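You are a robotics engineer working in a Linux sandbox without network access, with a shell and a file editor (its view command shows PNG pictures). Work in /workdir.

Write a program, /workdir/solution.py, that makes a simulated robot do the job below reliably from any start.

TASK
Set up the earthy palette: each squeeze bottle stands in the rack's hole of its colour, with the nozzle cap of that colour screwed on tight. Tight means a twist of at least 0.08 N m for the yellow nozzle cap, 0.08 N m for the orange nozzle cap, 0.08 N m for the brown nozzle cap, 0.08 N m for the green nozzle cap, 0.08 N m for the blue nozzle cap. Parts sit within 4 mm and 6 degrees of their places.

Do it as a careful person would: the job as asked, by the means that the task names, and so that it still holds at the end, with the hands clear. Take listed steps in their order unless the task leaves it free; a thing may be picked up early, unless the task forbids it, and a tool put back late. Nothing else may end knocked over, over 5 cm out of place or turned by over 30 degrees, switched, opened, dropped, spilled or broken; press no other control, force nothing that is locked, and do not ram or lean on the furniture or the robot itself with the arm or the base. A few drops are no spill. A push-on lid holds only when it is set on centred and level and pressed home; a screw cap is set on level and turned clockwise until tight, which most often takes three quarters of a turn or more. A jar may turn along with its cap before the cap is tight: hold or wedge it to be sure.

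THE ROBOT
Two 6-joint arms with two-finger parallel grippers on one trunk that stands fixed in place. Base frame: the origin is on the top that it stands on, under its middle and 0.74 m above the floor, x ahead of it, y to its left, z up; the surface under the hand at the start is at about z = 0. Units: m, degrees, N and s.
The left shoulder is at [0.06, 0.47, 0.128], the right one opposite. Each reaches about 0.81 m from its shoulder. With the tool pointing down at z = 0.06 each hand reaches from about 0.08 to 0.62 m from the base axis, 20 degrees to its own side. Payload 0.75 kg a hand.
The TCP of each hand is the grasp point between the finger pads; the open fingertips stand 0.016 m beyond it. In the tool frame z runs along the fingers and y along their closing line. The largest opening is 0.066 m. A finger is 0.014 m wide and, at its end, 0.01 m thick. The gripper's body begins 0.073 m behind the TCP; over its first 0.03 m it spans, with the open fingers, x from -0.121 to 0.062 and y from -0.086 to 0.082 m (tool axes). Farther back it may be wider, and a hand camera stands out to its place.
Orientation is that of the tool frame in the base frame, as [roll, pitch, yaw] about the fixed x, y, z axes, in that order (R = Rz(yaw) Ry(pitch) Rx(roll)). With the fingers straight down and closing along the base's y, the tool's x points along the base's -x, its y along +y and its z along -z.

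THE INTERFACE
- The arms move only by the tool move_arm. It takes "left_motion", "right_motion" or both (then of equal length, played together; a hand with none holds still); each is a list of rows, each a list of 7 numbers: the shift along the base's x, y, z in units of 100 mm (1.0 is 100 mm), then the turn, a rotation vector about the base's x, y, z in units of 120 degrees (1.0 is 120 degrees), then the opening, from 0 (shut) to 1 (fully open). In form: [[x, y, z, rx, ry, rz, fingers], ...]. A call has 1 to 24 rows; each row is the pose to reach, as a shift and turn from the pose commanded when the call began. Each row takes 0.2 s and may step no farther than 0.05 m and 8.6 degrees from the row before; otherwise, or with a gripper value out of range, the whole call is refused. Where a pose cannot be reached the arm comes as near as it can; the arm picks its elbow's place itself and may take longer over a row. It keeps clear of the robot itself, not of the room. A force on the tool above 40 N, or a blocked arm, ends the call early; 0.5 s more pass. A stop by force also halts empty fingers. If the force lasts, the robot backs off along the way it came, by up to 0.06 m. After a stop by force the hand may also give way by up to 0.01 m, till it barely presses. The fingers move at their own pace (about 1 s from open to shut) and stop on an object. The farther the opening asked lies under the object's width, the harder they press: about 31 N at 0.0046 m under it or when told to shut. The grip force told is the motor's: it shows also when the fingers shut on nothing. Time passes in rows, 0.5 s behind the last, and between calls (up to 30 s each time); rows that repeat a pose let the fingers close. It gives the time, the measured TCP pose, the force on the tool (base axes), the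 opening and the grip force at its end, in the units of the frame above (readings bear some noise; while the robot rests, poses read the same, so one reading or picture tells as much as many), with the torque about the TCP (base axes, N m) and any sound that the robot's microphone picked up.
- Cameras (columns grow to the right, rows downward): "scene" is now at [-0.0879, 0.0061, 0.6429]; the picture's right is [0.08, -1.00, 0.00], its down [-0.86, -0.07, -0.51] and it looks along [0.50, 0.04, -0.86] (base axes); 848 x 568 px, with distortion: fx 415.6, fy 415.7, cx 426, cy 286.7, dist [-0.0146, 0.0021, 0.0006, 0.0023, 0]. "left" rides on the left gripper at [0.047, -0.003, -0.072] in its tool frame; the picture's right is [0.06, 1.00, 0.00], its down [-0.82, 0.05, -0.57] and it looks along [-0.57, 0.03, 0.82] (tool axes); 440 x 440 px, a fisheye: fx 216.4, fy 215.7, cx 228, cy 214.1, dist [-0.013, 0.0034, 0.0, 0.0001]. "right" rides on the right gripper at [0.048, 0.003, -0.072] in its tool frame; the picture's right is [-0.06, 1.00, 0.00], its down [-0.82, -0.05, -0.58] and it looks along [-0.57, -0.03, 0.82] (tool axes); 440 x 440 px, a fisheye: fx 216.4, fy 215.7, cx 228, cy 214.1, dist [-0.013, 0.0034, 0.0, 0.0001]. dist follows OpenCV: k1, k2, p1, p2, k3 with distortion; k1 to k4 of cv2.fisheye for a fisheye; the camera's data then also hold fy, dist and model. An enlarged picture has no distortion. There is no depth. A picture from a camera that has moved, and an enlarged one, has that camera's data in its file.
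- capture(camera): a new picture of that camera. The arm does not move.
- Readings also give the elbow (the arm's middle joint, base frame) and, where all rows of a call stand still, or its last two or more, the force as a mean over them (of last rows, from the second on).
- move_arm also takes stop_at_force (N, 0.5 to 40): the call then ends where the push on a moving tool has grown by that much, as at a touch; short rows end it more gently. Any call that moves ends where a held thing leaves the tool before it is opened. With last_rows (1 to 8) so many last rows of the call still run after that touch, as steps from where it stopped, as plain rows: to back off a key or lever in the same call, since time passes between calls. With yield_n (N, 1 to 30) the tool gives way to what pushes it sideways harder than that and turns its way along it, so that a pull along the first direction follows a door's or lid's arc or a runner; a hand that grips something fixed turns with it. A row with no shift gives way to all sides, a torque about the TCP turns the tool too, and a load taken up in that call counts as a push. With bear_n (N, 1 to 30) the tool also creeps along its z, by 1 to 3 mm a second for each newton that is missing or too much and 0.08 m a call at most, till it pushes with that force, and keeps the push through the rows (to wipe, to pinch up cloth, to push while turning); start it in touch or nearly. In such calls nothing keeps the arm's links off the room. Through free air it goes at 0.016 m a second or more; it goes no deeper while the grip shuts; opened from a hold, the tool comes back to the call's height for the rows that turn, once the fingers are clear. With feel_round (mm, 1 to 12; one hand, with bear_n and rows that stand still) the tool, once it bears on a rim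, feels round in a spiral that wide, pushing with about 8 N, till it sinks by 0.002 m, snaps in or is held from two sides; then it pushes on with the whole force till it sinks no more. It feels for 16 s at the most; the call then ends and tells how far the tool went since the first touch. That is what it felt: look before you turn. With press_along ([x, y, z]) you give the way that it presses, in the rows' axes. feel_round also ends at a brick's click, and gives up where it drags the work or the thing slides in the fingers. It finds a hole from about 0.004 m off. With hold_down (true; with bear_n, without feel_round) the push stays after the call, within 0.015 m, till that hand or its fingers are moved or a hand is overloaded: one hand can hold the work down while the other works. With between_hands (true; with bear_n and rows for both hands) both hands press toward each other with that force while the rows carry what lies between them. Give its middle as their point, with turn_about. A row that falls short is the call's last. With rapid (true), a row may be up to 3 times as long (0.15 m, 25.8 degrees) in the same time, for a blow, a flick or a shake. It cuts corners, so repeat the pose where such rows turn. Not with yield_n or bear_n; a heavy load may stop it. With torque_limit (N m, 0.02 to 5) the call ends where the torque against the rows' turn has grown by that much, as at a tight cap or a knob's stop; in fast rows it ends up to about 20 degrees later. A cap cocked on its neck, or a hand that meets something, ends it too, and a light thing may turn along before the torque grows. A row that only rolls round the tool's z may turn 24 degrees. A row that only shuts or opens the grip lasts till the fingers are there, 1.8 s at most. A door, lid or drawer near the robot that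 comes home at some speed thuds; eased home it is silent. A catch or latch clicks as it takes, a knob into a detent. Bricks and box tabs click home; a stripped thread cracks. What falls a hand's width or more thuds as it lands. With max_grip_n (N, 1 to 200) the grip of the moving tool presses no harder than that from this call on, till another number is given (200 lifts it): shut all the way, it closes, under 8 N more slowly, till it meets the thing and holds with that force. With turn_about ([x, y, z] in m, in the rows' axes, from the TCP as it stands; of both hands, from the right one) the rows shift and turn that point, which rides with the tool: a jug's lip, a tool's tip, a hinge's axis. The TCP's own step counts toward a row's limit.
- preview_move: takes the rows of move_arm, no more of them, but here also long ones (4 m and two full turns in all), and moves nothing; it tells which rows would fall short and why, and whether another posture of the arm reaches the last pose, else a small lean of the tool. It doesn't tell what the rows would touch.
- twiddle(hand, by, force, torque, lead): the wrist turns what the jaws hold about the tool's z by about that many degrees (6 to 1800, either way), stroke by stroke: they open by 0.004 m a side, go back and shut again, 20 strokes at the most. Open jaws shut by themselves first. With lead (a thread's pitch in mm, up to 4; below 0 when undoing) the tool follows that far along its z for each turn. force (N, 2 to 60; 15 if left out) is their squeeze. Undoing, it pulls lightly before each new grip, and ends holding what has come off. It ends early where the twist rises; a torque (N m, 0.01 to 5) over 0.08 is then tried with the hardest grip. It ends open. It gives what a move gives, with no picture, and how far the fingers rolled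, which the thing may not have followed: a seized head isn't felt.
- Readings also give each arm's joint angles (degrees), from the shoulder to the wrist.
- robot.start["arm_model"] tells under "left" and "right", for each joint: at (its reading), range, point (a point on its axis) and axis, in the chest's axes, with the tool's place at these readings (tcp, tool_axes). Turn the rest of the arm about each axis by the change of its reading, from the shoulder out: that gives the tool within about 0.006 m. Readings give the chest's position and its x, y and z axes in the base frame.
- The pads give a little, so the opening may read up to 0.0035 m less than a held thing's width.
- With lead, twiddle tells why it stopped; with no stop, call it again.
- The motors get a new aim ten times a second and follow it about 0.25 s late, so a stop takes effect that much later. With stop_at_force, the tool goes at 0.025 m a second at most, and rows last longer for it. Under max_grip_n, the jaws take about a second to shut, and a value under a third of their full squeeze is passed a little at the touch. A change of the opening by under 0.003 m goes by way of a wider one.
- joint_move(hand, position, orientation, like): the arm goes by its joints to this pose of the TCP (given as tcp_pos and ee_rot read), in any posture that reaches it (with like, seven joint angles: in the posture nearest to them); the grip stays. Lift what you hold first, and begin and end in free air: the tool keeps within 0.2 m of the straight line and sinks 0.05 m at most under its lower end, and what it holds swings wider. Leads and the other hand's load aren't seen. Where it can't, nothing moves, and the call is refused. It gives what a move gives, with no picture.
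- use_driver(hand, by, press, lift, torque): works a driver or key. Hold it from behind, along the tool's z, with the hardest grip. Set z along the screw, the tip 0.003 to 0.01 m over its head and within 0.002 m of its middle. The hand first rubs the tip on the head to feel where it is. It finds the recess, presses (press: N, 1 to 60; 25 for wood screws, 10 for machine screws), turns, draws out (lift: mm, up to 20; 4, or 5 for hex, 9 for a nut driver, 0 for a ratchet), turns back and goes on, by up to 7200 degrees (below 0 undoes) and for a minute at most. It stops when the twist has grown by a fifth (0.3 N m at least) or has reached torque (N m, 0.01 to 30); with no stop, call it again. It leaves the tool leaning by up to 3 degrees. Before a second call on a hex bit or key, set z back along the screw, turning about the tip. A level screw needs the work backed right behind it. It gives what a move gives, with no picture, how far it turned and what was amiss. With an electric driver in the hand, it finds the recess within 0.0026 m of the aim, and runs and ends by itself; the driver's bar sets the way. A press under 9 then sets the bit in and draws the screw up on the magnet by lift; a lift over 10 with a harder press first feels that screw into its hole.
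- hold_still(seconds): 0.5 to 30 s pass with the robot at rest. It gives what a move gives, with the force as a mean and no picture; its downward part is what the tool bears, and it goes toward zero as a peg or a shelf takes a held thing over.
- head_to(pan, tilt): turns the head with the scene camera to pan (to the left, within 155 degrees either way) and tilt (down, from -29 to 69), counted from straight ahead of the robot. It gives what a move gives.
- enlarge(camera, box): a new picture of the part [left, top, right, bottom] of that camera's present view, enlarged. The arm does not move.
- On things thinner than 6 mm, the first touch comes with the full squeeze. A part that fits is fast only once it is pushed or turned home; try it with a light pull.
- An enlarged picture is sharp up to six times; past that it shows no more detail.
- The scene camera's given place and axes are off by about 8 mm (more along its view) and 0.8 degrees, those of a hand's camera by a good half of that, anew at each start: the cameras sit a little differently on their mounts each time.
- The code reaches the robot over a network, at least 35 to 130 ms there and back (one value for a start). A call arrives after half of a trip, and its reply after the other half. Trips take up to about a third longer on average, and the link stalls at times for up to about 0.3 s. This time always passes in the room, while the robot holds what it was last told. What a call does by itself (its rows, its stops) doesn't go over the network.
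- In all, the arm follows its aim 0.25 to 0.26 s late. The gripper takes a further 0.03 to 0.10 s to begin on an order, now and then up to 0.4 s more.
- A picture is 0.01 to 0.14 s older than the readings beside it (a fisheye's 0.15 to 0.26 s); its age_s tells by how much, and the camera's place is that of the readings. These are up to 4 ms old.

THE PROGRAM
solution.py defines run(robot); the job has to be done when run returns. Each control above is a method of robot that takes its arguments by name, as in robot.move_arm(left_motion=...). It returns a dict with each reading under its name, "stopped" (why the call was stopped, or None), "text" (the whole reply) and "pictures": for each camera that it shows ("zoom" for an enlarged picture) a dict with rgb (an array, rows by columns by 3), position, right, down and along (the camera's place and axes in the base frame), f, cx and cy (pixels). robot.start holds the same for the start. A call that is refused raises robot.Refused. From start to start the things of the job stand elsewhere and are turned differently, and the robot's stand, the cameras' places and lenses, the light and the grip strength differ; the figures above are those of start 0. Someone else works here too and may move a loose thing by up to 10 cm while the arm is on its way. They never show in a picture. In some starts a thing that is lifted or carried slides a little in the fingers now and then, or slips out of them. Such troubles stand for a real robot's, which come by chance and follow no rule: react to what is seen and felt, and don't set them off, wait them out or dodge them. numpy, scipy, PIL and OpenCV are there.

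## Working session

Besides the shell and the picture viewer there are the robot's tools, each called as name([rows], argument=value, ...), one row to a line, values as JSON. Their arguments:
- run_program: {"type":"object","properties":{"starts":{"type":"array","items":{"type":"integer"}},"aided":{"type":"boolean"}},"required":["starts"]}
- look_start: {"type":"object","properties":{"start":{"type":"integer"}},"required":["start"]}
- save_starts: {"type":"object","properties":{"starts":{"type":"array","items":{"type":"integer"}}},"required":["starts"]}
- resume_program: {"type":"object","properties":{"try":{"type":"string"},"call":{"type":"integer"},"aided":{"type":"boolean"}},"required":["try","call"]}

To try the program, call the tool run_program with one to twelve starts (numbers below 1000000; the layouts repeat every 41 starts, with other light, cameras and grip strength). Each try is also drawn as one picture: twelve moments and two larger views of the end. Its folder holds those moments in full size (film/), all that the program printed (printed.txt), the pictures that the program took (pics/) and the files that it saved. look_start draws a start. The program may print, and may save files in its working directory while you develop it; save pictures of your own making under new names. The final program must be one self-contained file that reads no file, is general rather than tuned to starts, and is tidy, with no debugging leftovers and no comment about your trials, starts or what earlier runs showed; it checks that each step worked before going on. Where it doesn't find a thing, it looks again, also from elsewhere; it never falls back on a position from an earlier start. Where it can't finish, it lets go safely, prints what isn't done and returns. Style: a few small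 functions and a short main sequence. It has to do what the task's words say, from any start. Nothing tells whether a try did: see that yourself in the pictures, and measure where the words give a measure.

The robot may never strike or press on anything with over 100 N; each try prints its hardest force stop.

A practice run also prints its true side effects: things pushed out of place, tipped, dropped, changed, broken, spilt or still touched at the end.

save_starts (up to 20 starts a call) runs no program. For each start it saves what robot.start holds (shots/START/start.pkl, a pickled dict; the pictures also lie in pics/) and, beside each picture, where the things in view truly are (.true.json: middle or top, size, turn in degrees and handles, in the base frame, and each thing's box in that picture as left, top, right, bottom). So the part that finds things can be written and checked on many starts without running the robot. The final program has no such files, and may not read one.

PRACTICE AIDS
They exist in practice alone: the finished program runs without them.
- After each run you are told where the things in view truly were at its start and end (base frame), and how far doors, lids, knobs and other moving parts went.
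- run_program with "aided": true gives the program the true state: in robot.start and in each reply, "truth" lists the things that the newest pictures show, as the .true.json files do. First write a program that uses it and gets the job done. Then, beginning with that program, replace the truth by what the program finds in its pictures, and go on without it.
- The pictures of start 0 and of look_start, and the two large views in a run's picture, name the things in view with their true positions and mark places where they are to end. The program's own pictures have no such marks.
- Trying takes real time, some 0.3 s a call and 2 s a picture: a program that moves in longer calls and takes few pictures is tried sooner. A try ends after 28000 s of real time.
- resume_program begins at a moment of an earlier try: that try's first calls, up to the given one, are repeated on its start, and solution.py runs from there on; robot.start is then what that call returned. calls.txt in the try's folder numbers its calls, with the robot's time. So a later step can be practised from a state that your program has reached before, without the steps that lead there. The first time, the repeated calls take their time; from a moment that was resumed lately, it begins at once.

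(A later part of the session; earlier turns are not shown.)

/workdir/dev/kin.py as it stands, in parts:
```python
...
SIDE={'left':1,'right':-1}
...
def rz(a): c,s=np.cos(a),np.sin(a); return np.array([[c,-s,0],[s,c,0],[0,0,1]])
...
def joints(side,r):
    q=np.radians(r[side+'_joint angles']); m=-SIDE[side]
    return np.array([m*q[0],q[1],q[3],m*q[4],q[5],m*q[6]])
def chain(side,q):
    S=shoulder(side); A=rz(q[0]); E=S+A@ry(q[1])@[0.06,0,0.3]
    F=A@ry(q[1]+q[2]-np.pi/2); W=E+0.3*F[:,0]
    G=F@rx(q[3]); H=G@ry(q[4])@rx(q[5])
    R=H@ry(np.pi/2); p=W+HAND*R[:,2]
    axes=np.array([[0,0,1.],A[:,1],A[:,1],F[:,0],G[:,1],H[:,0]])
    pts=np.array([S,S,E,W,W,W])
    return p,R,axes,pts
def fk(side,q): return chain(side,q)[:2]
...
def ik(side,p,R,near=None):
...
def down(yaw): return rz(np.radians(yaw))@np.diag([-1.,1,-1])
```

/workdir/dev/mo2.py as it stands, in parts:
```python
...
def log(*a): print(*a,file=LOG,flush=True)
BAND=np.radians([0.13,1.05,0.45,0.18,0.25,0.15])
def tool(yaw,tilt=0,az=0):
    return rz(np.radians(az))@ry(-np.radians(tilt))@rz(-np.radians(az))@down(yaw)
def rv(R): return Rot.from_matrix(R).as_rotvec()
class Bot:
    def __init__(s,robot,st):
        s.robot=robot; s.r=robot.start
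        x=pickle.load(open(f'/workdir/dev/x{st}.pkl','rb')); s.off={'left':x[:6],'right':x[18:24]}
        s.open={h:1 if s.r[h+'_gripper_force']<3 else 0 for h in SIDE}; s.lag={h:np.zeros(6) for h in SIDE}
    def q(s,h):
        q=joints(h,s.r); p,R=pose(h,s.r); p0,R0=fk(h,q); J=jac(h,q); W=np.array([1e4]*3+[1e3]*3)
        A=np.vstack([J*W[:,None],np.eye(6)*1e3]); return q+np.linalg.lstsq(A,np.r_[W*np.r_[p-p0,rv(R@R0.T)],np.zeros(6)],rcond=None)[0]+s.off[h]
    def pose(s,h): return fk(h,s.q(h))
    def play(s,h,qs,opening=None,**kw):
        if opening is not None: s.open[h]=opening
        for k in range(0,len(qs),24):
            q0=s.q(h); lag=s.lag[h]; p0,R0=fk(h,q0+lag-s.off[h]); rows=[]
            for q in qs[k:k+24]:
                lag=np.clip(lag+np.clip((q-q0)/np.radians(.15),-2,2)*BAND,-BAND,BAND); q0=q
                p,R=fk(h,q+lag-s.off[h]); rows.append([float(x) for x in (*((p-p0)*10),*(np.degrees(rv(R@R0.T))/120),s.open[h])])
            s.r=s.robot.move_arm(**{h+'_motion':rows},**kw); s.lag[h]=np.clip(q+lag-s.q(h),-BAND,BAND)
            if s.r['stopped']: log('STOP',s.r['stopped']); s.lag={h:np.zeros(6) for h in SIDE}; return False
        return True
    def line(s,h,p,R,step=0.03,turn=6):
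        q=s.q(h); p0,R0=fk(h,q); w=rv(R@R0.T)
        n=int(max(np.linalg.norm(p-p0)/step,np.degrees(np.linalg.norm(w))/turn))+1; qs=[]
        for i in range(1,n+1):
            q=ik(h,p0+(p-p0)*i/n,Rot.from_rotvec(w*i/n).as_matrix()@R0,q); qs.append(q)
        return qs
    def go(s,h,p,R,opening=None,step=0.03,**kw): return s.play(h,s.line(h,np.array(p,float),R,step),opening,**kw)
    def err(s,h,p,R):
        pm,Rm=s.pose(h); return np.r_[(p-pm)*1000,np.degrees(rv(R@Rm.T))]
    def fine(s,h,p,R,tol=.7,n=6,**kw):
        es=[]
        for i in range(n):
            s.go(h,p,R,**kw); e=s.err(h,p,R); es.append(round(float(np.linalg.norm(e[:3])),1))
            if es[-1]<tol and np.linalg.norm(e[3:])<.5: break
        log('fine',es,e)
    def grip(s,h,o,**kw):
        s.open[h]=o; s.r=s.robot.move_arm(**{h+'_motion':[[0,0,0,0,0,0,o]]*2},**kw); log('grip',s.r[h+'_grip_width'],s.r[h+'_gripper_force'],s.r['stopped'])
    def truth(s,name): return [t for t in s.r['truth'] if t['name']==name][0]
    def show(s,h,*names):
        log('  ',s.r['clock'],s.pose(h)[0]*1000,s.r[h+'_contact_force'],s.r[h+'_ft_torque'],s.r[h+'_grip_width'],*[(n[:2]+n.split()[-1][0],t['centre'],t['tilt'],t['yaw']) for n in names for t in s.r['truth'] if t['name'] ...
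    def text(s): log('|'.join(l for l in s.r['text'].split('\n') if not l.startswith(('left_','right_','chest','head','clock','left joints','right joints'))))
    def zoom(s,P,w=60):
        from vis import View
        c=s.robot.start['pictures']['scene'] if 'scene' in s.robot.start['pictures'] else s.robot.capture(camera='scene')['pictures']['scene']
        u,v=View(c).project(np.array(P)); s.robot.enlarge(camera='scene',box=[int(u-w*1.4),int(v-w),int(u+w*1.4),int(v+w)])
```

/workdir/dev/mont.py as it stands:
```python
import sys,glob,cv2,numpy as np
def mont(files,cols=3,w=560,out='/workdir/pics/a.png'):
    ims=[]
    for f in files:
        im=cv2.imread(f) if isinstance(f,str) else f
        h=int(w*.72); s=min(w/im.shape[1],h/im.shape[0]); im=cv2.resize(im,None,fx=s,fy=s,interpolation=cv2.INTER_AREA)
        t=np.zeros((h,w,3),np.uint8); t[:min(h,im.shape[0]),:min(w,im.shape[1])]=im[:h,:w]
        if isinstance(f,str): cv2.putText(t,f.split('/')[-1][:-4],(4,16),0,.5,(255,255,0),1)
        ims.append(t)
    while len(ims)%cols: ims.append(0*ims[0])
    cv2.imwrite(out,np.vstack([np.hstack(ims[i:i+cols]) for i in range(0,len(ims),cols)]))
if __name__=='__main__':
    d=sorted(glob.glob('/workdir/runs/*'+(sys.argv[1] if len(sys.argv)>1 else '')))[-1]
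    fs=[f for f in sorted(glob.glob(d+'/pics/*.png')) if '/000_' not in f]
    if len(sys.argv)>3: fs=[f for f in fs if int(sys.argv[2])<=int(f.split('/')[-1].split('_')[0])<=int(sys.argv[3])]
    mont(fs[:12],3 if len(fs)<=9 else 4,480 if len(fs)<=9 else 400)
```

```bash
cd /workdir; cat $(ls -d runs/* | tail -1)/log.txt
```

```text
   53.6 [303.53 -24.36 138.22] [6.6, 11.2, 20.1] [-0.5, 0.13, 0.13] 0.0001 ('brc', [0.426, -0.287, 0.037], 0, 149.0) ('brb', [0.301, -0.023, 0.073], 0, -61.0)
   54.5 [305.03 -25.15 138.12] [6.4, 9.8, 21.6] [-0.5, -0.01, 0.16] 0.0001 ('brc', [0.426, -0.287, 0.037], 0, 149.0) ('brb', [0.301, -0.023, 0.073], 0, -61.0)
   55.2 [305.09 -25.35 138.19] [6.7, 8.6, 17.4] [-0.1, -0.13, 0.1] 0.0001 ('brc', [0.426, -0.287, 0.037], 0, 149.0) ('brb', [0.3, -0.022, 0.073], 0, -65.0)
   56.0 [305.87 -26.23 138.37] [1.0, -3.9, 12.5] [0.1, -0.08, 0.12] 0.0001 ('brc', [0.426, -0.287, 0.037], 0, 149.0) ('brb', [0.3, -0.022, 0.073], 0, -65.0)
   56.7 [306.13 -26.81 138.52] [5.3, 2.9, 16.8] [-0.4, 0.0, 0.13] 0.0001 ('brc', [0.426, -0.287, 0.037], 0, 149.0) ('brb', [0.3, -0.022, 0.073], 0, -65.0)
   57.6 [306.51 -26.6  138.58] [7.3, 7.8, 19.8] [-0.52, 0.03, 0.2] 0.0001 ('brc', [0.426, -0.287, 0.037], 0, 149.0) ('brb', [0.3, -0.021, 0.073], 0, -66.0)
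   58.5 [306.81 -26.79 138.39] [7.7, 6.1, 20.3] [-0.44, 0.07, 0.17] 0.0001 ('brc', [0.426, -0.287, 0.037], 0, 149.0) ('brb', [0.3, -0.021, 0.073], 0, -66.0)
   59.2 [306.89 -27.04 138.37] [4.4, 2.8, 17.5] [-0.28, -0.09, 0.12] 0.0001 ('brc', [0.426, -0.287, 0.037], 0, 149.0) ('brb', [0.3, -0.021, 0.073], 0, -66.0)
   60.0 [306.9  -27.03 138.44] [5.6, 4.2, 20.4] [-0.53, 0.02, 0.18] 0.0001 ('brc', [0.426, -0.287, 0.037], 0, 149.0) ('brb', [0.3, -0.021, 0.073], 1, -66.0)
   60.8 [306.72 -26.3  138.71] [9.0, 9.5, 20.3] [-0.56, 0.01, 0.16] 0.0001 ('brc', [0.426, -0.287, 0.037], 0, 149.0) ('brb', [0.3, -0.02, 0.073], 1, -66.0)
grip 0.0393 0.1 None
   64.5 [301.23 -25.88 113.48] [7.0, 15.0, 2.5] [-0.31, 0.12, 0.0] 0.0401 ('brc', [0.426, -0.287, 0.037], 0, 149.0) ('brb', [0.301, -0.021, 0.073], 0, -69.0)
grip 0.0209 26.0 None
   66.4 [300.23 -24.34 121.72] [3.0, 4.9, 4.1] [0.15, -0.13, 0.09] 0.0205 ('brc', [0.426, -0.287, 0.037], 0, 149.0) ('brb', [0.302, -0.021, 0.073], 1, -86.0)
   67.2 [300.04 -24.66 122.03] [-2.6, -4.3, 1.1] [0.29, -0.27, 0.09] 0.0206 ('brc', [0.426, -0.287, 0.037], 0, 149.0) ('brb', [0.302, -0.021, 0.073], 2, -101.0)
   67.9 [299.32 -24.18 122.17] [3.0, 7.1, 4.7] [0.03, 0.0, 0.1] 0.0205 ('brc', [0.426, -0.287, 0.037], 0, 149.0) ('brb', [0.302, -0.022, 0.074], 2, -116.0)
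   68.7 [299.24 -24.28 122.36] [-1.7, -1.8, 1.1] [0.23, -0.3, 0.1] 0.0205 ('brc', [0.426, -0.287, 0.037], 0, 149.0) ('brb', [0.302, -0.023, 0.074], 3, -131.0)
   69.5 [299.45 -24.95 122.85] [-5.2, -9.3, -0.7] [0.38, -0.06, 0.0] 0.0201 ('brc', [0.426, -0.287, 0.037], 0, 149.0) ('brb', [0.302, -0.025, 0.074], 3, -147.0)
   70.3 [299.25 -24.42 123.06] [-3.5, -5.5, -0.3] [0.09, 0.02, 0.07] 0.0199 ('brc', [0.426, -0.287, 0.037], 0, 149.0) ('brb', [0.302, -0.025, 0.074], 4, -161.0)
   71.0 [299.09 -24.22 123.28] [-0.9, 0.3, 3.3] [-0.16, 0.22, 0.07] 0.0199 ('brc', [0.426, -0.287, 0.037], 0, 149.0) ('brb', [0.301, -0.025, 0.074], 4, -176.0)
   71.9 [299.19 -25.11 123.33] [-5.5, -8.0, -0.6] [0.18, -0.02, 0.02] 0.0199 ('brc', [0.426, -0.287, 0.037], 0, 149.0) ('brb', [0.3, -0.027, 0.074], 4, 168.0)
   72.7 [299.08 -24.86 123.44] [-2.3, -1.6, 2.8] [-0.03, 0.18, 0.06] 0.0199 ('brc', [0.426, -0.287, 0.037], 0, 149.0) ('brb', [0.3, -0.027, 0.074], 5, 154.0)
   73.4 [299.29 -24.86 123.57] [-4.0, -7.7, -1.6] [0.2, 0.01, 0.05] 0.0198 ('brc', [0.426, -0.287, 0.037], 0, 149.0) ('brb', [0.299, -0.027, 0.074], 5, 139.0)
grip 0.0399 0.2 None
   76.9 [301.12 -27.09 122.3 ] [-9.7, -17.8, -4.4] [0.32, -0.07, -0.03] 0.0399 ('brc', [0.426, -0.287, 0.037], 0, 149.0) ('brb', [0.301, -0.023, 0.073], 0, 136.0)
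grip 0.0199 25.9 None
   79.0 [299.82 -25.73 122.3 ] [-1.6, -3.0, 1.7] [-0.14, 0.18, 0.03] 0.0199 ('brc', [0.426, -0.287, 0.037], 0, 149.0) ('brb', [0.302, -0.024, 0.073], 0, 122.0)
   79.8 [299.32 -25.65 122.41] [-5.0, -8.0, 0.9] [0.12, 0.22, 0.06] 0.0199 ('brc', [0.426, -0.287, 0.037], 0, 149.0) ('brb', [0.301, -0.025, 0.073], 0, 106.0)
   80.6 [299.04 -25.42 122.42] [-8.4, -15.1, -0.5] [0.14, 0.02, 0.02] 0.0199 ('brc', [0.426, -0.287, 0.037], 0, 149.0) ('brb', [0.301, -0.025, 0.073], 0, 91.0)
   81.4 [298.51 -24.97 122.62] [-7.7, -13.1, -0.6] [0.4, 0.1, 0.01] 0.0199 ('brc', [0.426, -0.287, 0.037], 0, 149.0) ('brb', [0.301, -0.026, 0.073], 1, 76.0)
   82.1 [298.65 -24.95 122.6 ] [-9.1, -15.3, -0.3] [0.57, -0.09, 0.04] 0.0199 ('brc', [0.426, -0.287, 0.037], 0, 149.0) ('brb', [0.301, -0.027, 0.073], 1, 61.0)
   82.9 [298.82 -24.76 122.6 ] [-3.6, -5.3, 0.6] [0.03, 0.18, 0.04] 0.0199 ('brc', [0.426, -0.287, 0.037], 0, 149.0) ('brb', [0.301, -0.028, 0.073], 1, 46.0)
   83.7 [299.32 -25.28 122.78] [-8.5, -15.9, -0.2] [0.56, -0.04, 0.06] 0.0199 ('brc', [0.426, -0.287, 0.037], 0, 149.0) ('brb', [0.301, -0.029, 0.074], 2, 31.0)
   84.4 [299.44 -25.3  122.88] [-3.5, -3.8, 0.5] [-0.01, 0.29, 0.0] 0.0198 ('brc', [0.426, -0.287, 0.037], 0, 149.0) ('brb', [0.301, -0.03, 0.074], 2, 16.0)
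   85.2 [299.53 -25.24 123.01] [-8.3, -13.0, -0.3] [0.14, 0.21, 0.03] 0.0198 ('brc', [0.426, -0.287, 0.037], 0, 149.0) ('brb', [0.3, -0.03, 0.074], 3, 1.0)
   85.9 [299.83 -25.25 123.31] [-6.1, -9.8, 0.3] [-0.06, 0.17, 0.08] 0.0198 ('brc', [0.426, -0.287, 0.037], 0, 149.0) ('brb', [0.3, -0.03, 0.074], 3, -14.0)
grip 0.0395 0.1 None
   89.2 [300.06 -26.57 123.17] [-10.1, -18.1, -5.2] [0.31, -0.15, -0.07] 0.0395 ('brc', [0.426, -0.287, 0.037], 0, 149.0) ('brb', [0.302, -0.03, 0.073], 0, -14.0)
grip 0.0198 25.6 None
```

```bash
cd /workdir
cat > solution.py <<'EOF'
import sys; sys.path.insert(0,'/workdir/dev')
from mo import *
def run(robot):
    b=Bot(robot); data=[]; rng=np.random.default_rng(1)
    for h in SIDE:
        m=SIDE[h]; p=[0.36,0.3*m,0.26]
        b.r=robot.joint_move(hand=h,position=p,orientation=[180,0,180]); log(b.r['text'][-300:],b.r['stopped']); b.cmd[h]=(np.array(p),down(0)); log(b.err(h,*b.cmd[h]))
    for h in SIDE:
        m=SIDE[h]
        for k in range(40):
            while True:
                p=np.array([rng.uniform(.2,.38),m*rng.uniform(-.05,.3),rng.uniform(.17,.26)]); R=tool(m*rng.uniform(-130,30),rng.uniform(-10,40),m*rng.uniform(-90,-30))
                q=ik(h,p,R,b.q(h))
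                if q is not None and q[1]>-.15 and q[2]>.7 and q[4]>.5 and abs(q[3])<1: break
            d=np.radians([1,3,2,1.5,1.5,1.5])*rng.choice([-1,1],6)
            b.go(h,*fk(h,q-d)); 
            for sg,qq in ((1,q),(1,q+d),(-1,q)):
                b.play(h,[fk(h,qq)]*2); data.append((h,qq,b.q(h),np.sign(d)*sg,b.r[h+'_contact_force']))
        b.go(h,[0.36,0.36*m,0.3],down(0))
    pickle.dump(data,open('data.pkl','wb'))
EOF
cat > dev/an3.py <<'EOF'
import pickle,glob,numpy as np,sys
sys.path.insert(0,'/workdir/dev')
from kin import *
np.set_printoptions(precision=2,suppress=True,linewidth=200)
def grav(h,q):
    p,R,ax,pts=chain(h,q); S,E,W=pts[0],pts[2],pts[3]
    ms=[(0.8,(S+E)/2,1),(0.7,(E+W)/2,2),(0.9,W+0.09*R[:,2]-0.01*R[:,0],5)]
    return np.array([sum(m*np.cross(c-pts[j],[0,0,-9.81])@ax[j] for m,c,k in ms if k>=j) for j in range(6)])
for f in sorted(glob.glob('/workdir/runs/*'))[-2:]:
  d=pickle.load(open(f+'/data.pkl','rb'))
  for h in SIDE:
    D=[x for x in d if x[0]==h]; L=np.degrees([x[1]-x[2] for x in D]); S=np.array([x[3] for x in D]); G=np.array([grav(h,x[1]) for x in D]); Q=np.array([x[1] for x in D])
    for j in range(6):
        A=np.c_[np.ones(len(L)),S[:,j],G[:,j],S[:,j]*abs(G[:,j]),np.cos(Q[:,5]),np.sin(Q[:,5]),np.linspace(0,1,len(L))]; c=np.linalg.lstsq(A,L[:,j],rcond=None)[0]
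        print(h,j,c,'res %.2f'%np.std(L[:,j]-A@c),'G %.1f..%.1f'%(G[:,j].min(),G[:,j].max()))
EOF
```

```text
(no output)
```

run_program(starts=[13,21], aided=true)

```text
start 13: the program ran to its end; ended at 452 s after 324 calls; force stops 0; side effects: none; picture: runs/012_start13/film.png
truly, at the start (base frame, m): paint bottle rack middle [0.302, -0.002, 0.031], turned -90.0 degrees; yellow squeeze bottle middle [0.364, 0.298, 0.065], turned 46.0 degrees; orange squeeze bottle middle [0.084, 0.275, 0.02], turned -89.0 degrees; brown squeeze bottle middle [0.072, 0.13, 0.02], turned 90.0 degrees; green squeeze bottle middle [0.248, 0.359, 0.065], turned 15.0 degrees; blue squeeze bottle middle [0.39, 0.193, 0.065], turned 136.0 degrees; yellow nozzle cap middle [0.237, -0.418, 0.014], turned -4.0 degrees; orange nozzle cap middle [0.121, -0.184, 0.023], turned 112.0 degrees; brown nozzle cap middle [0.459, -0.279, 0.037], turned 0.0 degrees; green nozzle cap middle [0.174, -0.309, 0.037], turned -133.0 degrees; blue nozzle cap middle [0.324, -0.404, 0.023], turned -145.0 degrees; bottle work board middle [0.309, -0.002, 0.007], turned -90.0 degrees; palette leaflet middle [0.577, -0.002, 0.133], turned -90.0 degrees
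truly, at the end (base frame, m): paint bottle rack middle [0.302, -0.002, 0.031], turned -90.0 degrees; yellow squeeze bottle middle [0.364, 0.298, 0.065], turned 46.0 degrees; orange squeeze bottle middle [0.084, 0.275, 0.02], turned -89.0 degrees; brown squeeze bottle middle [0.072, 0.13, 0.02], turned 90.0 degrees; green squeeze bottle middle [0.248, 0.359, 0.065], turned 15.0 degrees; blue squeeze bottle middle [0.39, 0.193, 0.065], turned 136.0 degrees; yellow nozzle cap middle [0.237, -0.418, 0.014], turned -4.0 degrees; orange nozzle cap middle [0.121, -0.184, 0.023], turned 112.0 degrees; brown nozzle cap middle [0.459, -0.279, 0.037], turned 0.0 degrees; green nozzle cap middle [0.174, -0.309, 0.037], turned -133.0 degrees; blue nozzle cap middle [0.324, -0.404, 0.023], turned -145.0 degrees

start 21: the program ran to its end; ended at 437 s after 324 calls; force stops 0; side effects: none; picture: runs/012_start21/film.png
truly, at the start (base frame, m): paint bottle rack middle [0.354, 0.006, 0.031], turned 93.0 degrees; yellow squeeze bottle middle [0.383, 0.247, 0.065], turned 119.0 degrees; orange squeeze bottle middle [0.331, 0.327, 0.065], turned -70.0 degrees; brown squeeze bottle middle [0.211, 0.161, 0.065], turned 113.0 degrees; green squeeze bottle middle [0.128, 0.215, 0.051], turned -22.0 degrees; blue squeeze bottle middle [0.067, 0.145, 0.02], turned 89.0 degrees; yellow nozzle cap middle [0.242, 0.064, 0.037], turned 144.0 degrees; orange nozzle cap middle [0.121, -0.218, 0.023], turned 103.0 degrees; brown nozzle cap middle [0.173, -0.303, 0.037], turned 175.0 degrees; green nozzle cap middle [0.419, -0.304, 0.037], turned -178.0 degrees; blue nozzle cap middle [0.223, -0.367, 0.037], turned 105.0 degrees; bottle work board middle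 [0.309, -0.002, 0.007], turned -90.0 degrees; palette leaflet middle [0.588, -0.023, 0.133], turned -90.0 degrees
truly, at the end (base frame, m): paint bottle rack middle [0.354, 0.006, 0.031], turned 93.0 degrees; yellow squeeze bottle middle [0.383, 0.247, 0.065], turned 119.0 degrees; orange squeeze bottle middle [0.331, 0.327, 0.065], turned -70.0 degrees; brown squeeze bottle middle [0.211, 0.161, 0.065], turned 113.0 degrees; green squeeze bottle middle [0.128, 0.215, 0.051], turned -22.0 degrees; blue squeeze bottle middle [0.067, 0.145, 0.02], turned 89.0 degrees; yellow nozzle cap middle [0.242, 0.064, 0.037], turned 144.0 degrees; orange nozzle cap middle [0.121, -0.218, 0.023], turned 103.0 degrees; brown nozzle cap middle [0.173, -0.303, 0.037], turned 175.0 degrees; green nozzle cap middle [0.419, -0.304, 0.037], turned -178.0 degrees; blue nozzle cap middle [0.223, -0.367, 0.037], turned 105.0 degrees; palette leaflet middle [0.588, -0.023, 0.133], turned -90.0 degrees
```

```bash
cd /workdir; cat $(ls -d runs/* | tail -1)/log.txt; python3 dev/an3.py
```

```text
 [-0.07, 0.01, 0.0]
right_grip_width: 0.0661
right_gripper_force: 0.2
right_joint angles: [50.3, 8.4, 0.0, 77.7, 0.0, 94.6, 50.3]
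right_elbow: [0.1263, -0.3904, 0.4157]
chest position: [-0.0001, 0.0, 0.128]
chest axes: [[1.0, 0.0, 0.0], [0.0, 1.0, 0.0], [0.0, 0.0, 1.0]]
head pan, tilt: [-10.5, 64.0] None
[-2.4   3.7  10.2  -1.1  -1.5   0.11]
.31, -0.29, -0.04]
right_grip_width: 0.0661
right_gripper_force: 0.1
right_joint angles: [29.9, -0.5, 0.0, 86.7, 0.0, 95.5, 29.8]
right_elbow: [0.1071, -0.4431, 0.4273]
chest position: [-0.0001, 0.0, 0.128]
chest axes: [[1.0, 0.0, 0.0], [0.0, 1.0, 0.0], [0.0, 0.0, 1.0]]
head pan, tilt: [-10.5, 64.0] None
[-3.9  -4.6  11.2   0.8  -1.4  -0.01]
left 0 [ 0.1   0.12  0.   -0.   -0.03 -0.   -0.06] res 0.20 G 0.0..0.0
left 1 [ 0.15  0.55 -0.2   0.07 -0.21  0.06  0.13] res 0.25 G 4.0..8.0
left 2 [-1.28  0.72  0.25 -0.1   0.19 -0.1  -0.26] res 0.41 G 3.6..4.2
left 3 [-0.08  0.14 -0.67  0.22  0.03  0.08  0.  ] res 0.14 G -0.2..0.3
left 4 [-0.17  0.19 -0.62  0.12  0.12  0.09  0.28] res 0.32 G -0.1..0.6
left 5 [ 0.11  0.2  -4.29  1.01 -0.06  0.03 -0.06] res 0.25 G -0.0..0.0
right 0 [-0.08  0.12 -0.    0.    0.03 -0.01  0.11] res 0.20 G 0.0..0.0
right 1 [-0.39  0.72 -0.16  0.07 -0.08 -0.11  0.44] res 0.29 G 3.8..8.0
right 2 [-0.84  0.52  0.14 -0.    0.23  0.21 -0.51] res 0.44 G 3.5..4.2
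right 3 [ 0.06  0.15 -0.5   0.1  -0.    0.07 -0.07] res 0.14 G -0.5..0.2
right 4 [ 0.11  0.16 -0.63  0.1  -0.1  -0.11  0.05] res 0.29 G -0.0..0.6
right 5 [-0.    0.22 -3.47 -3.4  -0.05  0.01  0.06] res 0.24 G -0.1..0.0
left 0 [ 0.    0.18 -0.    0.   -0.02 -0.01  0.02] res 0.14 G 0.0..0.0
left 1 [-0.08  0.53 -0.17  0.09 -0.14  0.01  0.13] res 0.19 G 4.0..8.0
left 2 [-1.14 -0.04  0.2   0.11  0.09  0.   -0.1 ] res 0.37 G 3.6..4.2
left 3 [ 0.02  0.13 -0.35 -0.07 -0.07  0.03 -0.06] res 0.14 G -0.2..0.3
left 4 [-0.12  0.25 -0.52 -0.05  0.13  0.01  0.05] res 0.25 G -0.1..0.6
left 5 [ 0.04  0.24 -4.66 -0.04  0.    0.03 -0.06] res 0.20 G -0.0..0.0
right 0 [-0.02  0.17  0.    0.    0.04 -0.01 -0.  ] res 0.13 G 0.0..0.0
right 1 [-0.49  0.76 -0.15  0.06  0.1  -0.02  0.27] res 0.20 G 3.8..8.0
right 2 [-1.08  1.47  0.2  -0.25 -0.06  0.01 -0.26] res 0.35 G 3.5..4.2
right 3 [ 0.    0.13 -0.59  0.02 -0.07  0.06  0.07] res 0.13 G -0.5..0.2
right 4 [ 0.07  0.25 -0.38  0.03  0.01 -0.    0.09] res 0.24 G -0.0..0.6
right 5 [ 0.04  0.23 -1.53 -0.48 -0.01 -0.03 -0.08] res 0.20 G -0.1..0.0
```

```bash
cd /workdir
python3 - <<'EOF'
s=open('/workdir/dev/mo2.py').read()
s=s.replace("s.lag={h:np.zeros(6) for h in SIDE}\n    def q","""s.lag={h:np.zeros(6) for h in SIDE}; s.cmd={}
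        for h in SIDE:
            p=[0.36,0.3*SIDE[h],0.26]; s.r=robot.joint_move(hand=h,position=p,orientation=[180,0,180]); s.cmd[h]=ik(h,np.array(p),down(0),joints(h,s.r))
    def q""")
a=s.index("            q0=s.q(h); lag"); e=s.index("    def line")
s=s[:a]+"""            q0=s.q(h); lag=s.lag[h]; p0,R0=fk(h,s.cmd[h]); rows=[]; bias=s.cmd[h]-q0-lag-sag(h,q0)
            for q in qs[k:k+24]:
                lag=np.clip(lag+np.clip((q-q0)/np.radians(.15),-2,2)*BAND,-BAND,BAND); q0=q
                cmd=q+lag+bias+sag(h,q); p,R=fk(h,cmd); rows.append([float(x) for x in (*((p-p0)*10),*(np.degrees(rv(R@R0.T))/120),s.open[h])])
            s.r=s.robot.move_arm(**{h+'_motion':rows},**kw); s.lag[h]=np.clip(q+lag-s.q(h),-BAND,BAND); s.cmd[h]=cmd
            if s.r['stopped']: log('STOP',s.r['stopped']); s.sync(); return False
        return True
    def sync(s): s.lag={h:np.zeros(6) for h in SIDE}; s.cmd={h:s.q(h)-s.off[h] for h in SIDE}
    def raw(s,h,dq,n=1,**kw):
        p0,R0=fk(h,s.cmd[h]); rows=[]
        for i in range(1,n+1):
            p,R=fk(h,s.cmd[h]+dq*i/n); rows.append([float(x) for x in (*((p-p0)*10),*(np.degrees(rv(R@R0.T))/120),s.open[h])])
        s.r=s.robot.move_arm(**{h+'_motion':rows},**kw); s.cmd[h]=s.cmd[h]+dq
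        if s.r['stopped']: log('STOP',s.r['stopped']); s.sync()
    def roll(s,h,d,**kw): s.raw(h,np.radians([0,0,0,0,0,d]),int(abs(d)/8)+1,**kw)
"""+s[e:]
s=s.replace("class Bot","""def sag(h,q):
    p,R,ax,pts=chain(h,q); S,E,W=pts[0],pts[2],pts[3]
    ms=[(0.8,(S+E)/2,1),(0.7,(E+W)/2,2),(0.9,W+0.09*R[:,2]-0.01*R[:,0],5)]
    G=np.array([sum(m*np.cross(c-pts[j],[0,0,-9.81])@ax[j] for m,c,k in ms if k>=j) for j in range(6)])
    return -np.radians(G*[0,.18,.1,.55,.55,2])
class Bot""")
open('/workdir/dev/mo3.py','w').write(s)
EOF
cat > dev/exp1.py <<'EOF'
from mo3 import *
B='brown squeeze bottle'; C='brown nozzle cap'; K='paint bottle rack'
def setup(robot,yaw=50):
    b=Bot(robot,15)
    h='left'; R=tool(-50)
    for i in range(2): c=np.array(b.truth(B)['centre']); b.go(h,c+[0,0,.09],R)
    b.go(h,c+[0,0,.012],R,step=.015); b.grip(h,0); b.go(h,c+[0,0,.065],R)
    rk=b.truth(K); hole=np.array(rk['centre'])+rz(np.radians(rk['yaw']))@[0,.007,.017]
    b.fine(h,hole+[0,0,.063+.008],R); d=np.array(b.truth(B)['centre'])-b.pose(h)[0]; hole[:2]-=d[:2]; b.fine(h,hole+[0,0,.063+.008],R)
    b.go(h,hole+[0,0,.063-.022],R,step=.004); b.show(h,B,K)
    b.grip(h,.85); b.go(h,hole+[0,0,.11],R); b.go(h,[0.33,0.3,0.22],R)
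    h='right'; R=tool(yaw)
    for i in range(2): c=np.array(b.truth(C)['centre']); c[2]=.014; b.go(h,c+[0,0,.08],R)
    b.fine(h,c+[0,0,.018],R,step=.015); b.grip(h,0); b.show(h,C)
    b.go(h,c+[0,0,.14],R)
    top=np.array(b.truth(B)['centre'])+[0,0,.051]
    b.fine(h,top+[0,0,.018+.006],R); d=np.array(b.truth(C)['centre'])-b.pose(h)[0]; top[:2]-=d[:2]; b.fine(h,top+[0,0,.018+.006],R); b.show(h,C,B)
    return b,top,R
EOF
cat > solution.py <<'EOF'
import sys; sys.path.insert(0,'/workdir/dev')
from exp1 import *
def run(robot):
    b,top,R=setup(robot,150); h='right'
    b.go(h,top+[0,0,.018-.008],R,step=.003); b.show(h,C,B)
    for k in range(2):
        for i in range(14):
            b.roll(h,15); b.show(h,C,B)
            if 'sound' in b.r['text']: b.text()
        b.zoom(top,30)
        b.grip(h,.6); b.roll(h,-180); b.show(h,C,B); b.grip(h,0)
EOF
```

```text
(no output)
```

run_program(starts=[15], aided=true)

```text
start 15: the program ran to its end; ended at 100 s after 83 calls; force stops 0; side effects: pb brown cap is still touched; picture: runs/013_start15/film.png
truly, at the start (base frame, m): paint bottle rack middle [0.294, -0.021, 0.031], turned -91.0 degrees; yellow squeeze bottle middle [0.344, 0.29, 0.065], turned -134.0 degrees; orange squeeze bottle middle [0.153, 0.223, 0.065], turned -176.0 degrees; brown squeeze bottle middle [0.406, 0.087, 0.065], turned -61.0 degrees; green squeeze bottle middle [0.197, 0.4, 0.051], turned 36.0 degrees; blue squeeze bottle middle [0.161, 0.131, 0.065], turned -8.0 degrees; yellow nozzle cap middle [0.439, -0.037, 0.037], turned 60.0 degrees; orange nozzle cap middle [0.316, -0.312, 0.037], turned -153.0 degrees; brown nozzle cap middle [0.428, -0.215, 0.037], turned 148.0 degrees; green nozzle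 cap middle [0.162, -0.204, 0.037], turned 66.0 degrees; blue nozzle cap middle [0.212, -0.359, 0.037], turned 37.0 degrees; bottle work board middle [0.301, -0.021, 0.007], turned -91.0 degrees; palette leaflet middle [0.577, -0.002, 0.133], turned -90.0 degrees
truly, at the end (base frame, m): paint bottle rack middle [0.293, -0.022, 0.031], turned -91.0 degrees; yellow squeeze bottle middle [0.344, 0.29, 0.065], turned -134.0 degrees; orange squeeze bottle middle [0.153, 0.223, 0.065], turned -176.0 degrees; brown squeeze bottle middle [0.298, -0.023, 0.073], turned 35.0 degrees; green squeeze bottle middle [0.197, 0.4, 0.051], turned 36.0 degrees; blue squeeze bottle middle [0.161, 0.131, 0.065], turned -8.0 degrees; yellow nozzle cap middle [0.439, -0.037, 0.037], turned 60.0 degrees; orange nozzle cap middle [0.316, -0.312, 0.037], turned -153.0 degrees; brown nozzle cap middle [0.297, -0.023, 0.138], turned 88.0 degrees; green nozzle cap middle [0.162, -0.204, 0.037], turned 66.0 degrees; blue nozzle cap middle [0.212, -0.359, 0.037], turned 37.0 degrees; bottle work board middle [0.301, -0.021, 0.007], turned -91.0 degrees; palette leaflet middle [0.577, -0.002, 0.133], turned -90.0 degrees
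```

```bash
cd /workdir; cat $(ls -d runs/* | tail -1)/log.txt | sed -e "s/'//g"
```

```text
grip 0.0392 26.2 None
fine [7.7, 3.1, 3.9, 3.7, 3.6, 2.2] [-0.1   0.32  2.18 -0.12 -0.11  0.12]
fine [2.0, 6.2, 2.2, 1.0, 1.0, 1.0] [-0.43  0.08  0.87 -0.02 -0.1  -0.06]
   22.6 [302.68 -23.14  90.06] [8.3, -15.8, 1.8] [0.2, 0.22, -0.01] 0.0392 (brb, [0.3, -0.022, 0.079], 1, -61.0) (par, [0.294, -0.021, 0.031], 0, -91.0)
grip 0.0559 0.1 None
fine [1.3, 1.4, 1.6, 0.7, 1.2, 0.7] [ 0.12 -0.35  0.65 -0.06 -0.06 -0.04]
grip 0.0274 26.5 None
   42.0 [ 427.72 -215.62   31.18] [14.4, 8.7, 0.9] [0.02, 0.18, 0.01] 0.0274 (brc, [0.427, -0.217, 0.037], 0, 148.0)
fine [4.3, 1.8, 1.5, 3.1, 2.3, 2.0] [-0.69 -0.27 -1.85 -0.14  0.12  0.06]
fine [5.4, 2.5, 1.5, 1.5, 1.6, 1.2] [-0.46 -0.59 -1.   -0.2   0.04 -0.13]
   54.2 [301.16 -20.14 149.  ] [0.7, -0.4, -5.6] [-0.22, -0.05, 0.0] 0.0274 (brc, [0.301, -0.021, 0.154], 0, 148.0) (brb, [0.301, -0.022, 0.073], 0, -61.0)
   56.0 [300.45 -19.3  135.51] [6.5, 12.6, 4.4] [-0.29, 0.2, 0.03] 0.0274 (brc, [0.301, -0.021, 0.141], 0, 149.0) (brb, [0.3, -0.021, 0.073], 0, -61.0)
   57.0 [300.09 -19.85 134.74] [-0.2, -1.1, -1.9] [0.13, -0.07, 0.01] 0.0274 (brc, [0.3, -0.022, 0.14], 0, 134.0) (brb, [0.3, -0.021, 0.073], 1, -61.0)
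   58.1 [300.02 -20.04 134.76] [5.4, 8.5, 3.3] [-0.12, 0.15, 0.02] 0.0274 (brc, [0.299, -0.022, 0.14], 0, 119.0) (brb, [0.3, -0.021, 0.073], 1, -61.0)
   59.1 [300.65 -20.25 133.87] [2.9, 5.2, 0.1] [0.23, -0.02, 0.02] 0.0274 (brc, [0.299, -0.023, 0.139], 0, 103.0) (brb, [0.3, -0.023, 0.073], 0, -77.0)
   60.4 [300.92 -20.36 133.67] [4.5, 7.6, 1.0] [-0.09, -0.18, 0.05] 0.0274 (brc, [0.299, -0.023, 0.139], 1, 89.0) (brb, [0.299, -0.023, 0.073], 1, -83.0)
   61.4 [301.14 -20.75 133.67] [7.2, 13.0, 4.1] [-0.29, 0.03, 0.07] 0.0274 (brc, [0.298, -0.023, 0.139], 1, 74.0) (brb, [0.299, -0.023, 0.073], 1, -85.0)
   62.4 [301.77 -20.95 133.27] [10.5, 16.1, 6.2] [-0.37, 0.22, 0.1] 0.0274 (brc, [0.299, -0.023, 0.139], 1, 59.0) (brb, [0.299, -0.023, 0.073], 1, -87.0)
   63.3 [301.96 -21.2  133.29] [0.3, -1.6, -3.0] [0.26, -0.22, 0.01] 0.0274 (brc, [0.298, -0.023, 0.139], 1, 43.0) (brb, [0.299, -0.023, 0.073], 1, -92.0)
   64.3 [302.09 -21.31 133.28] [9.1, 11.8, 4.8] [-0.34, 0.17, 0.04] 0.0274 (brc, [0.298, -0.023, 0.139], 1, 29.0) (brb, [0.299, -0.022, 0.073], 1, -106.0)
   65.2 [302.47 -21.5  133.37] [10.8, 15.1, 6.7] [-0.31, 0.15, 0.07] 0.0274 (brc, [0.298, -0.022, 0.139], 1, 14.0) (brb, [0.299, -0.022, 0.073], 1, -106.0)
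   66.2 [302.23 -22.08 133.38] [8.7, 9.5, 2.2] [-0.18, 0.02, 0.03] 0.0274 (brc, [0.297, -0.022, 0.139], 1, -1.0) (brb, [0.299, -0.022, 0.073], 1, -108.0)
   67.1 [301.56 -21.93 133.58] [2.8, 2.9, -0.8] [-0.14, -0.08, 0.06] 0.0274 (brc, [0.297, -0.021, 0.139], 1, -17.0) (brb, [0.299, -0.022, 0.073], 1, -121.0)
   68.1 [301.44 -21.55 133.56] [0.7, -0.8, -2.4] [0.02, -0.17, 0.05] 0.0274 (brc, [0.297, -0.02, 0.139], 1, -31.0) (brb, [0.299, -0.021, 0.073], 2, -136.0)
   69.1 [301.23 -20.89 133.36] [2.6, 4.1, 0.2] [-0.12, 0.01, 0.07] 0.0274 (brc, [0.297, -0.019, 0.139], 1, -46.0) (brb, [0.299, -0.02, 0.074], 2, -151.0)
   70.0 [301.03 -21.2  133.45] [3.3, 4.5, 0.4] [-0.27, -0.01, 0.05] 0.0274 (brc, [0.297, -0.019, 0.139], 2, -62.0) (brb, [0.299, -0.02, 0.074], 2, -166.0)
grip 0.0396 0.1 None
   76.8 [299.04 -20.84 134.54] [-4.6, -7.3, -5.4] [0.23, -0.08, -0.03] 0.0396 (brc, [0.3, -0.021, 0.138], 0, -62.0) (brb, [0.3, -0.021, 0.073], 0, -166.0)
grip 0.0277 26.0 None
   79.2 [299.16 -21.11 134.98] [-5.6, -12.3, -1.7] [0.41, -0.14, 0.02] 0.0277 (brc, [0.297, -0.023, 0.139], 1, -76.0) (brb, [0.299, -0.023, 0.074], 1, 179.0)
   80.2 [299.46 -20.37 134.68] [-0.1, -0.7, -0.2] [0.35, -0.12, 0.01] 0.0277 (brc, [0.297, -0.022, 0.138], 1, -91.0) (brb, [0.299, -0.022, 0.073], 1, 167.0)
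   81.1 [299.87 -20.68 134.97] [2.4, 3.8, 1.0] [-0.03, 0.16, 0.04] 0.0277 (brc, [0.297, -0.022, 0.139], 1, -106.0) (brb, [0.299, -0.022, 0.073], 1, 155.0)
   82.1 [300.38 -20.57 134.77] [8.5, 12.2, 6.8] [-0.38, 0.05, 0.08] 0.0277 (brc, [0.297, -0.022, 0.138], 1, -121.0) (brb, [0.299, -0.022, 0.073], 1, 152.0)
   83.2 [300.84 -20.84 134.55] [3.7, 5.9, 0.8] [-0.06, -0.18, 0.04] 0.0277 (brc, [0.297, -0.022, 0.138], 1, -136.0) (brb, [0.298, -0.022, 0.073], 1, 144.0)
   84.2 [301.07 -21.24 134.57] [2.5, 3.6, -1.1] [0.06, 0.03, 0.03] 0.0277 (brc, [0.297, -0.022, 0.138], 1, -152.0) (brb, [0.299, -0.022, 0.073], 1, 140.0)
   85.1 [300.76 -21.12 134.66] [6.3, 10.1, 3.4] [-0.34, 0.06, 0.03] 0.0277 (brc, [0.297, -0.022, 0.138], 2, -167.0) (brb, [0.298, -0.022, 0.073], 2, 127.0)
   86.1 [300.96 -21.26 134.65] [4.8, 7.0, 2.3] [-0.23, -0.02, 0.05] 0.0277 (brc, [0.297, -0.021, 0.138], 2, 179.0) (brb, [0.299, -0.022, 0.074], 2, 113.0)
   87.0 [300.56 -21.43 134.77] [-4.0, -10.1, -0.7] [0.38, -0.16, 0.02] 0.0277 (brc, [0.297, -0.021, 0.138], 2, 163.0) (brb, [0.298, -0.022, 0.074], 2, 97.0)
   88.0 [300.96 -20.86 134.48] [6.6, 10.6, 3.8] [-0.34, 0.04, 0.03] 0.0277 (brc, [0.297, -0.02, 0.138], 2, 148.0) (brb, [0.299, -0.021, 0.074], 2, 89.0)
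   89.0 [300.95 -21.42 134.66] [-2.9, -6.0, -0.9] [0.23, -0.07, 0.03] 0.0277 (brc, [0.297, -0.02, 0.138], 2, 133.0) (brb, [0.299, -0.021, 0.074], 2, 75.0)
   90.0 [301.05 -21.01 134.59] [2.0, -0.5, 0.0] [0.22, -0.17, -0.01] 0.0277 (brc, [0.298, -0.019, 0.138], 2, 118.0) (brb, [0.299, -0.021, 0.074], 2, 62.0)
   91.0 [300.97 -21.41 134.77] [2.2, 2.4, -0.5] [0.02, 0.06, 0.05] 0.0277 (brc, [0.298, -0.019, 0.139], 2, 103.0) (brb, [0.299, -0.021, 0.074], 2, 50.0)
   91.9 [300.95 -21.5  134.86] [2.7, 4.1, -0.6] [-0.23, -0.05, 0.11] 0.0277 (brc, [0.299, -0.019, 0.139], 2, 89.0) (brb, [0.299, -0.021, 0.074], 2, 36.0)
grip 0.0394 0.1 None
   98.3 [299.34 -20.21 135.75] [3.8, 9.1, 3.8] [-0.26, 0.02, -0.02] 0.0394 (brc, [0.299, -0.022, 0.138], 0, 88.0) (brb, [0.299, -0.022, 0.073], 0, 35.0)
grip 0.0273 26.2 None
```

```bash
cd /workdir; cat > solution.py <<'EOF'
import sys; sys.path.insert(0,'/workdir/dev')
from exp1 import *
def run(robot):
    b,top,R=setup(robot,150); h='right'
    b.go(h,top+[0,0,.018-.008],R,step=.003); b.show(h,C,B)
    def sh():
        c,t=b.truth(C),b.truth(B); log(b.r[h+'_contact_force'],'tz',b.r[h+'_ft_torque'][2],'z %.1f'%(b.pose(h)[0][2]*1000),c['centre'][2],'cap',c['yaw'],'bot',t['yaw'],'rel',(c['yaw']-t['yaw'])%360,t['tilt'],'twist lag %.2f'%np.degrees(b.cmd[h][5]-b.q(h)[5]+b.off[h][5]))
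        if 'sound' in b.r['text']: b.text()
    for k in range(2):
        p,R=fk(h,b.cmd[h]); dq=ik(h,p-[0,0,.009],R,b.cmd[h])-b.cmd[h]; b.raw(h,dq,3); sh()
        for i in range(14):
            b.roll(h,15); sh()
        b.raw(h,-dq,3); 
        b.grip(h,.6); b.roll(h,-210); b.zoom(top,30); b.show(h,C,B,K); b.grip(h,0)
EOF
```

```text
(no output)
```

run_program(starts=[15], aided=true)

```text
start 15: the program crashed; ended at 74 s after 65 calls; force stops 0; side effects: none; picture: runs/014_start15/film.png
truly, at the start (base frame, m): paint bottle rack middle [0.294, -0.021, 0.031], turned -91.0 degrees; yellow squeeze bottle middle [0.344, 0.29, 0.065], turned -134.0 degrees; orange squeeze bottle middle [0.153, 0.223, 0.065], turned -176.0 degrees; brown squeeze bottle middle [0.406, 0.087, 0.065], turned -61.0 degrees; green squeeze bottle middle [0.197, 0.4, 0.051], turned 36.0 degrees; blue squeeze bottle middle [0.161, 0.131, 0.065], turned -8.0 degrees; yellow nozzle cap middle [0.439, -0.037, 0.037], turned 60.0 degrees; orange nozzle cap middle [0.316, -0.312, 0.037], turned -153.0 degrees; brown nozzle cap middle [0.428, -0.215, 0.037], turned 148.0 degrees; green nozzle cap middle [0.162, -0.204, 0.037], turned 66.0 degrees; blue nozzle cap middle [0.212, -0.359, 0.037], turned 37.0 degrees; bottle work board middle [0.301, -0.021, 0.007], turned -91.0 degrees; palette leaflet middle [0.577, -0.002, 0.133], turned -90.0 degrees
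truly, at the end (base frame, m): paint bottle rack middle [0.294, -0.021, 0.031], turned -91.0 degrees; yellow squeeze bottle middle [0.344, 0.29, 0.065], turned -134.0 degrees; orange squeeze bottle middle [0.153, 0.223, 0.065], turned -176.0 degrees; brown squeeze bottle middle [0.3, -0.022, 0.073], turned -63.0 degrees; green squeeze bottle middle [0.197, 0.4, 0.051], turned 36.0 degrees; blue squeeze bottle middle [0.161, 0.131, 0.065], turned -8.0 degrees; yellow nozzle cap middle [0.439, -0.037, 0.037], turned 60.0 degrees; orange nozzle cap middle [0.316, -0.312, 0.037], turned -153.0 degrees; brown nozzle cap middle [0.3, -0.022, 0.137], turned -61.0 degrees; green nozzle cap middle [0.162, -0.204, 0.037], turned 66.0 degrees; blue nozzle cap middle [0.212, -0.359, 0.037], turned 37.0 degrees; bottle work board middle [0.301, -0.021, 0.007], turned -91.0 degrees; palette leaflet middle [0.577, -0.002, 0.133], turned -90.0 degrees
Traceback (most recent call last):
  File "solution.py", line 14, in run
    b.grip(h,.6); b.roll(h,-210); b.zoom(top,30); b.show(h,C,B,K); b.grip(h,0)
                  ~~~~~~^^^^^^^^
  File "/workdir/dev/mo3.py", line 43, in roll
    def roll(s,h,d,**kw): s.raw(h,np.radians([0,0,0,0,0,d]),int(abs(d)/8)+1,**kw)
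                          ~~~~~^^^^^^^^^^^^^^^^^^^^^^^^^^^^^^^^^^^^^^^^^^^^^^^^^^
  File "/workdir/dev/mo3.py", line 41, in raw
    s.r=s.robot.move_arm(**{h+'_motion':rows},**kw); s.cmd[h]=s.cmd[h]+dq
        ~~~~~~~~~~~~~~~~^^^^^^^^^^^^^^^^^^^^^^^^^^^
Refused: the rows must be a list of 1 to 24 entries
```

```bash
cd /workdir; cat $(ls -d runs/* | tail -1)/log.txt | sed -e "s/'//g" | tail -n +10
```

```text
fine [2.7, 1.8, 4.4, 4.9, 1.2, 2.0] [ 1.13 -0.32 -1.62 -0.01 -0.02 -0.01]
   55.0 [299.79 -20.11 149.62] [2.6, 6.0, -3.2] [0.24, -0.28, -0.01] 0.0275 (brc, [0.3, -0.021, 0.153], 0, 149.0) (brb, [0.301, -0.022, 0.073], 0, -61.0)
   56.8 [300.83 -20.07 136.6 ] [1.6, 4.2, 2.5] [-0.11, -0.09, -0.04] 0.0275 (brc, [0.301, -0.022, 0.14], 0, 149.0) (brb, [0.301, -0.022, 0.073], 0, -61.0)
[7.0, 13.5, 14.9] tz 0.0 z 134.9 0.139 cap 149.0 bot -61.0 rel 210.0 0 twist lag -0.20
[7.0, 10.2, 12.2] tz 0.09 z 134.8 0.139 cap 135.0 bot -61.0 rel 196.0 0 twist lag 0.61
[-3.2, -5.8, 3.7] tz 0.04 z 134.8 0.139 cap 119.0 bot -61.0 rel 180.0 0 twist lag 0.33
[-1.2, -0.4, 4.5] tz 0.06 z 134.7 0.139 cap 104.0 bot -62.0 rel 166.0 1 twist lag 0.59
[-4.9, -8.4, 1.3] tz 0.05 z 134.7 0.138 cap 89.0 bot -62.0 rel 151.0 1 twist lag 0.52
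[2.8, 4.5, 7.1] tz 0.05 z 134.5 0.138 cap 74.0 bot -62.0 rel 136.0 1 twist lag 0.38
[0.3, -2.5, 4.7] tz 0.04 z 134.3 0.138 cap 60.0 bot -62.0 rel 122.0 1 twist lag 0.77
[-3.2, -8.6, 2.2] tz 0.05 z 134.1 0.138 cap 44.0 bot -62.0 rel 106.0 1 twist lag 0.38
[4.1, 5.0, 8.9] tz 0.11 z 133.8 0.138 cap 29.0 bot -62.0 rel 91.0 1 twist lag 0.49
[-2.2, -8.0, 2.5] tz 0.01 z 133.6 0.138 cap 14.0 bot -62.0 rel 76.0 1 twist lag 0.40
[5.7, 7.1, 10.3] tz 0.05 z 133.2 0.138 cap -1.0 bot -62.0 rel 61.0 0 twist lag 0.50
[5.1, 6.3, 10.3] tz 0.05 z 133.0 0.137 cap -15.0 bot -62.0 rel 47.0 0 twist lag 0.71
[-4.3, -10.6, 1.0] tz 0.03 z 132.9 0.137 cap -31.0 bot -62.0 rel 31.0 0 twist lag 0.51
[-2.3, -7.6, 3.4] tz 0.07 z 132.8 0.137 cap -46.0 bot -62.0 rel 16.0 0 twist lag 0.42
[-2.0, -6.1, 3.5] tz 0.02 z 132.7 0.137 cap -61.0 bot -63.0 rel 2.0 0 twist lag 0.38
grip 0.0395 0.1 None
```

```bash
cd /workdir
sed -i 's|int(abs(d)/8)+1,\*\*kw)|int(abs(d)/14)+1,**kw)|' dev/mo3.py
cat > solution.py <<'EOF'
import sys; sys.path.insert(0,'/workdir/dev')
from exp1 import *
def run(robot):
    b,top,R=setup(robot,150); h='right'
    b.go(h,top+[0,0,.018-.008],R,step=.003); b.show(h,C,B)
    def sh():
        c,t=b.truth(C),b.truth(B); log(b.r[h+'_contact_force'],'tz',b.r[h+'_ft_torque'][2],'z %.1f'%(b.pose(h)[0][2]*1000),c['centre'][2],'cap',c['yaw'],'bot',t['yaw'],'rel',(c['yaw']-t['yaw'])%360,t['tilt'],'twist lag %.2f'%np.degrees(b.cmd[h][5]-b.q(h)[5]+b.off[h][5]))
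        if 'sound' in b.r['text']: b.text()
    for k in range(3):
        p,R=fk(h,b.cmd[h]); dq=ik(h,p-[0,0,.010+.003*k],R,b.cmd[h])-b.cmd[h]; b.raw(h,dq,3); sh()
        for i in range(14 if k==1 else 4):
            b.roll(h,15 if k==1 else 210/4); sh()
        b.raw(h,-dq,3); 
        b.grip(h,.6); b.roll(h,-210); b.zoom(top,30); b.show(h,C,B,K)
        if k<2: b.grip(h,0)
EOF
```

```text
(no output)
```

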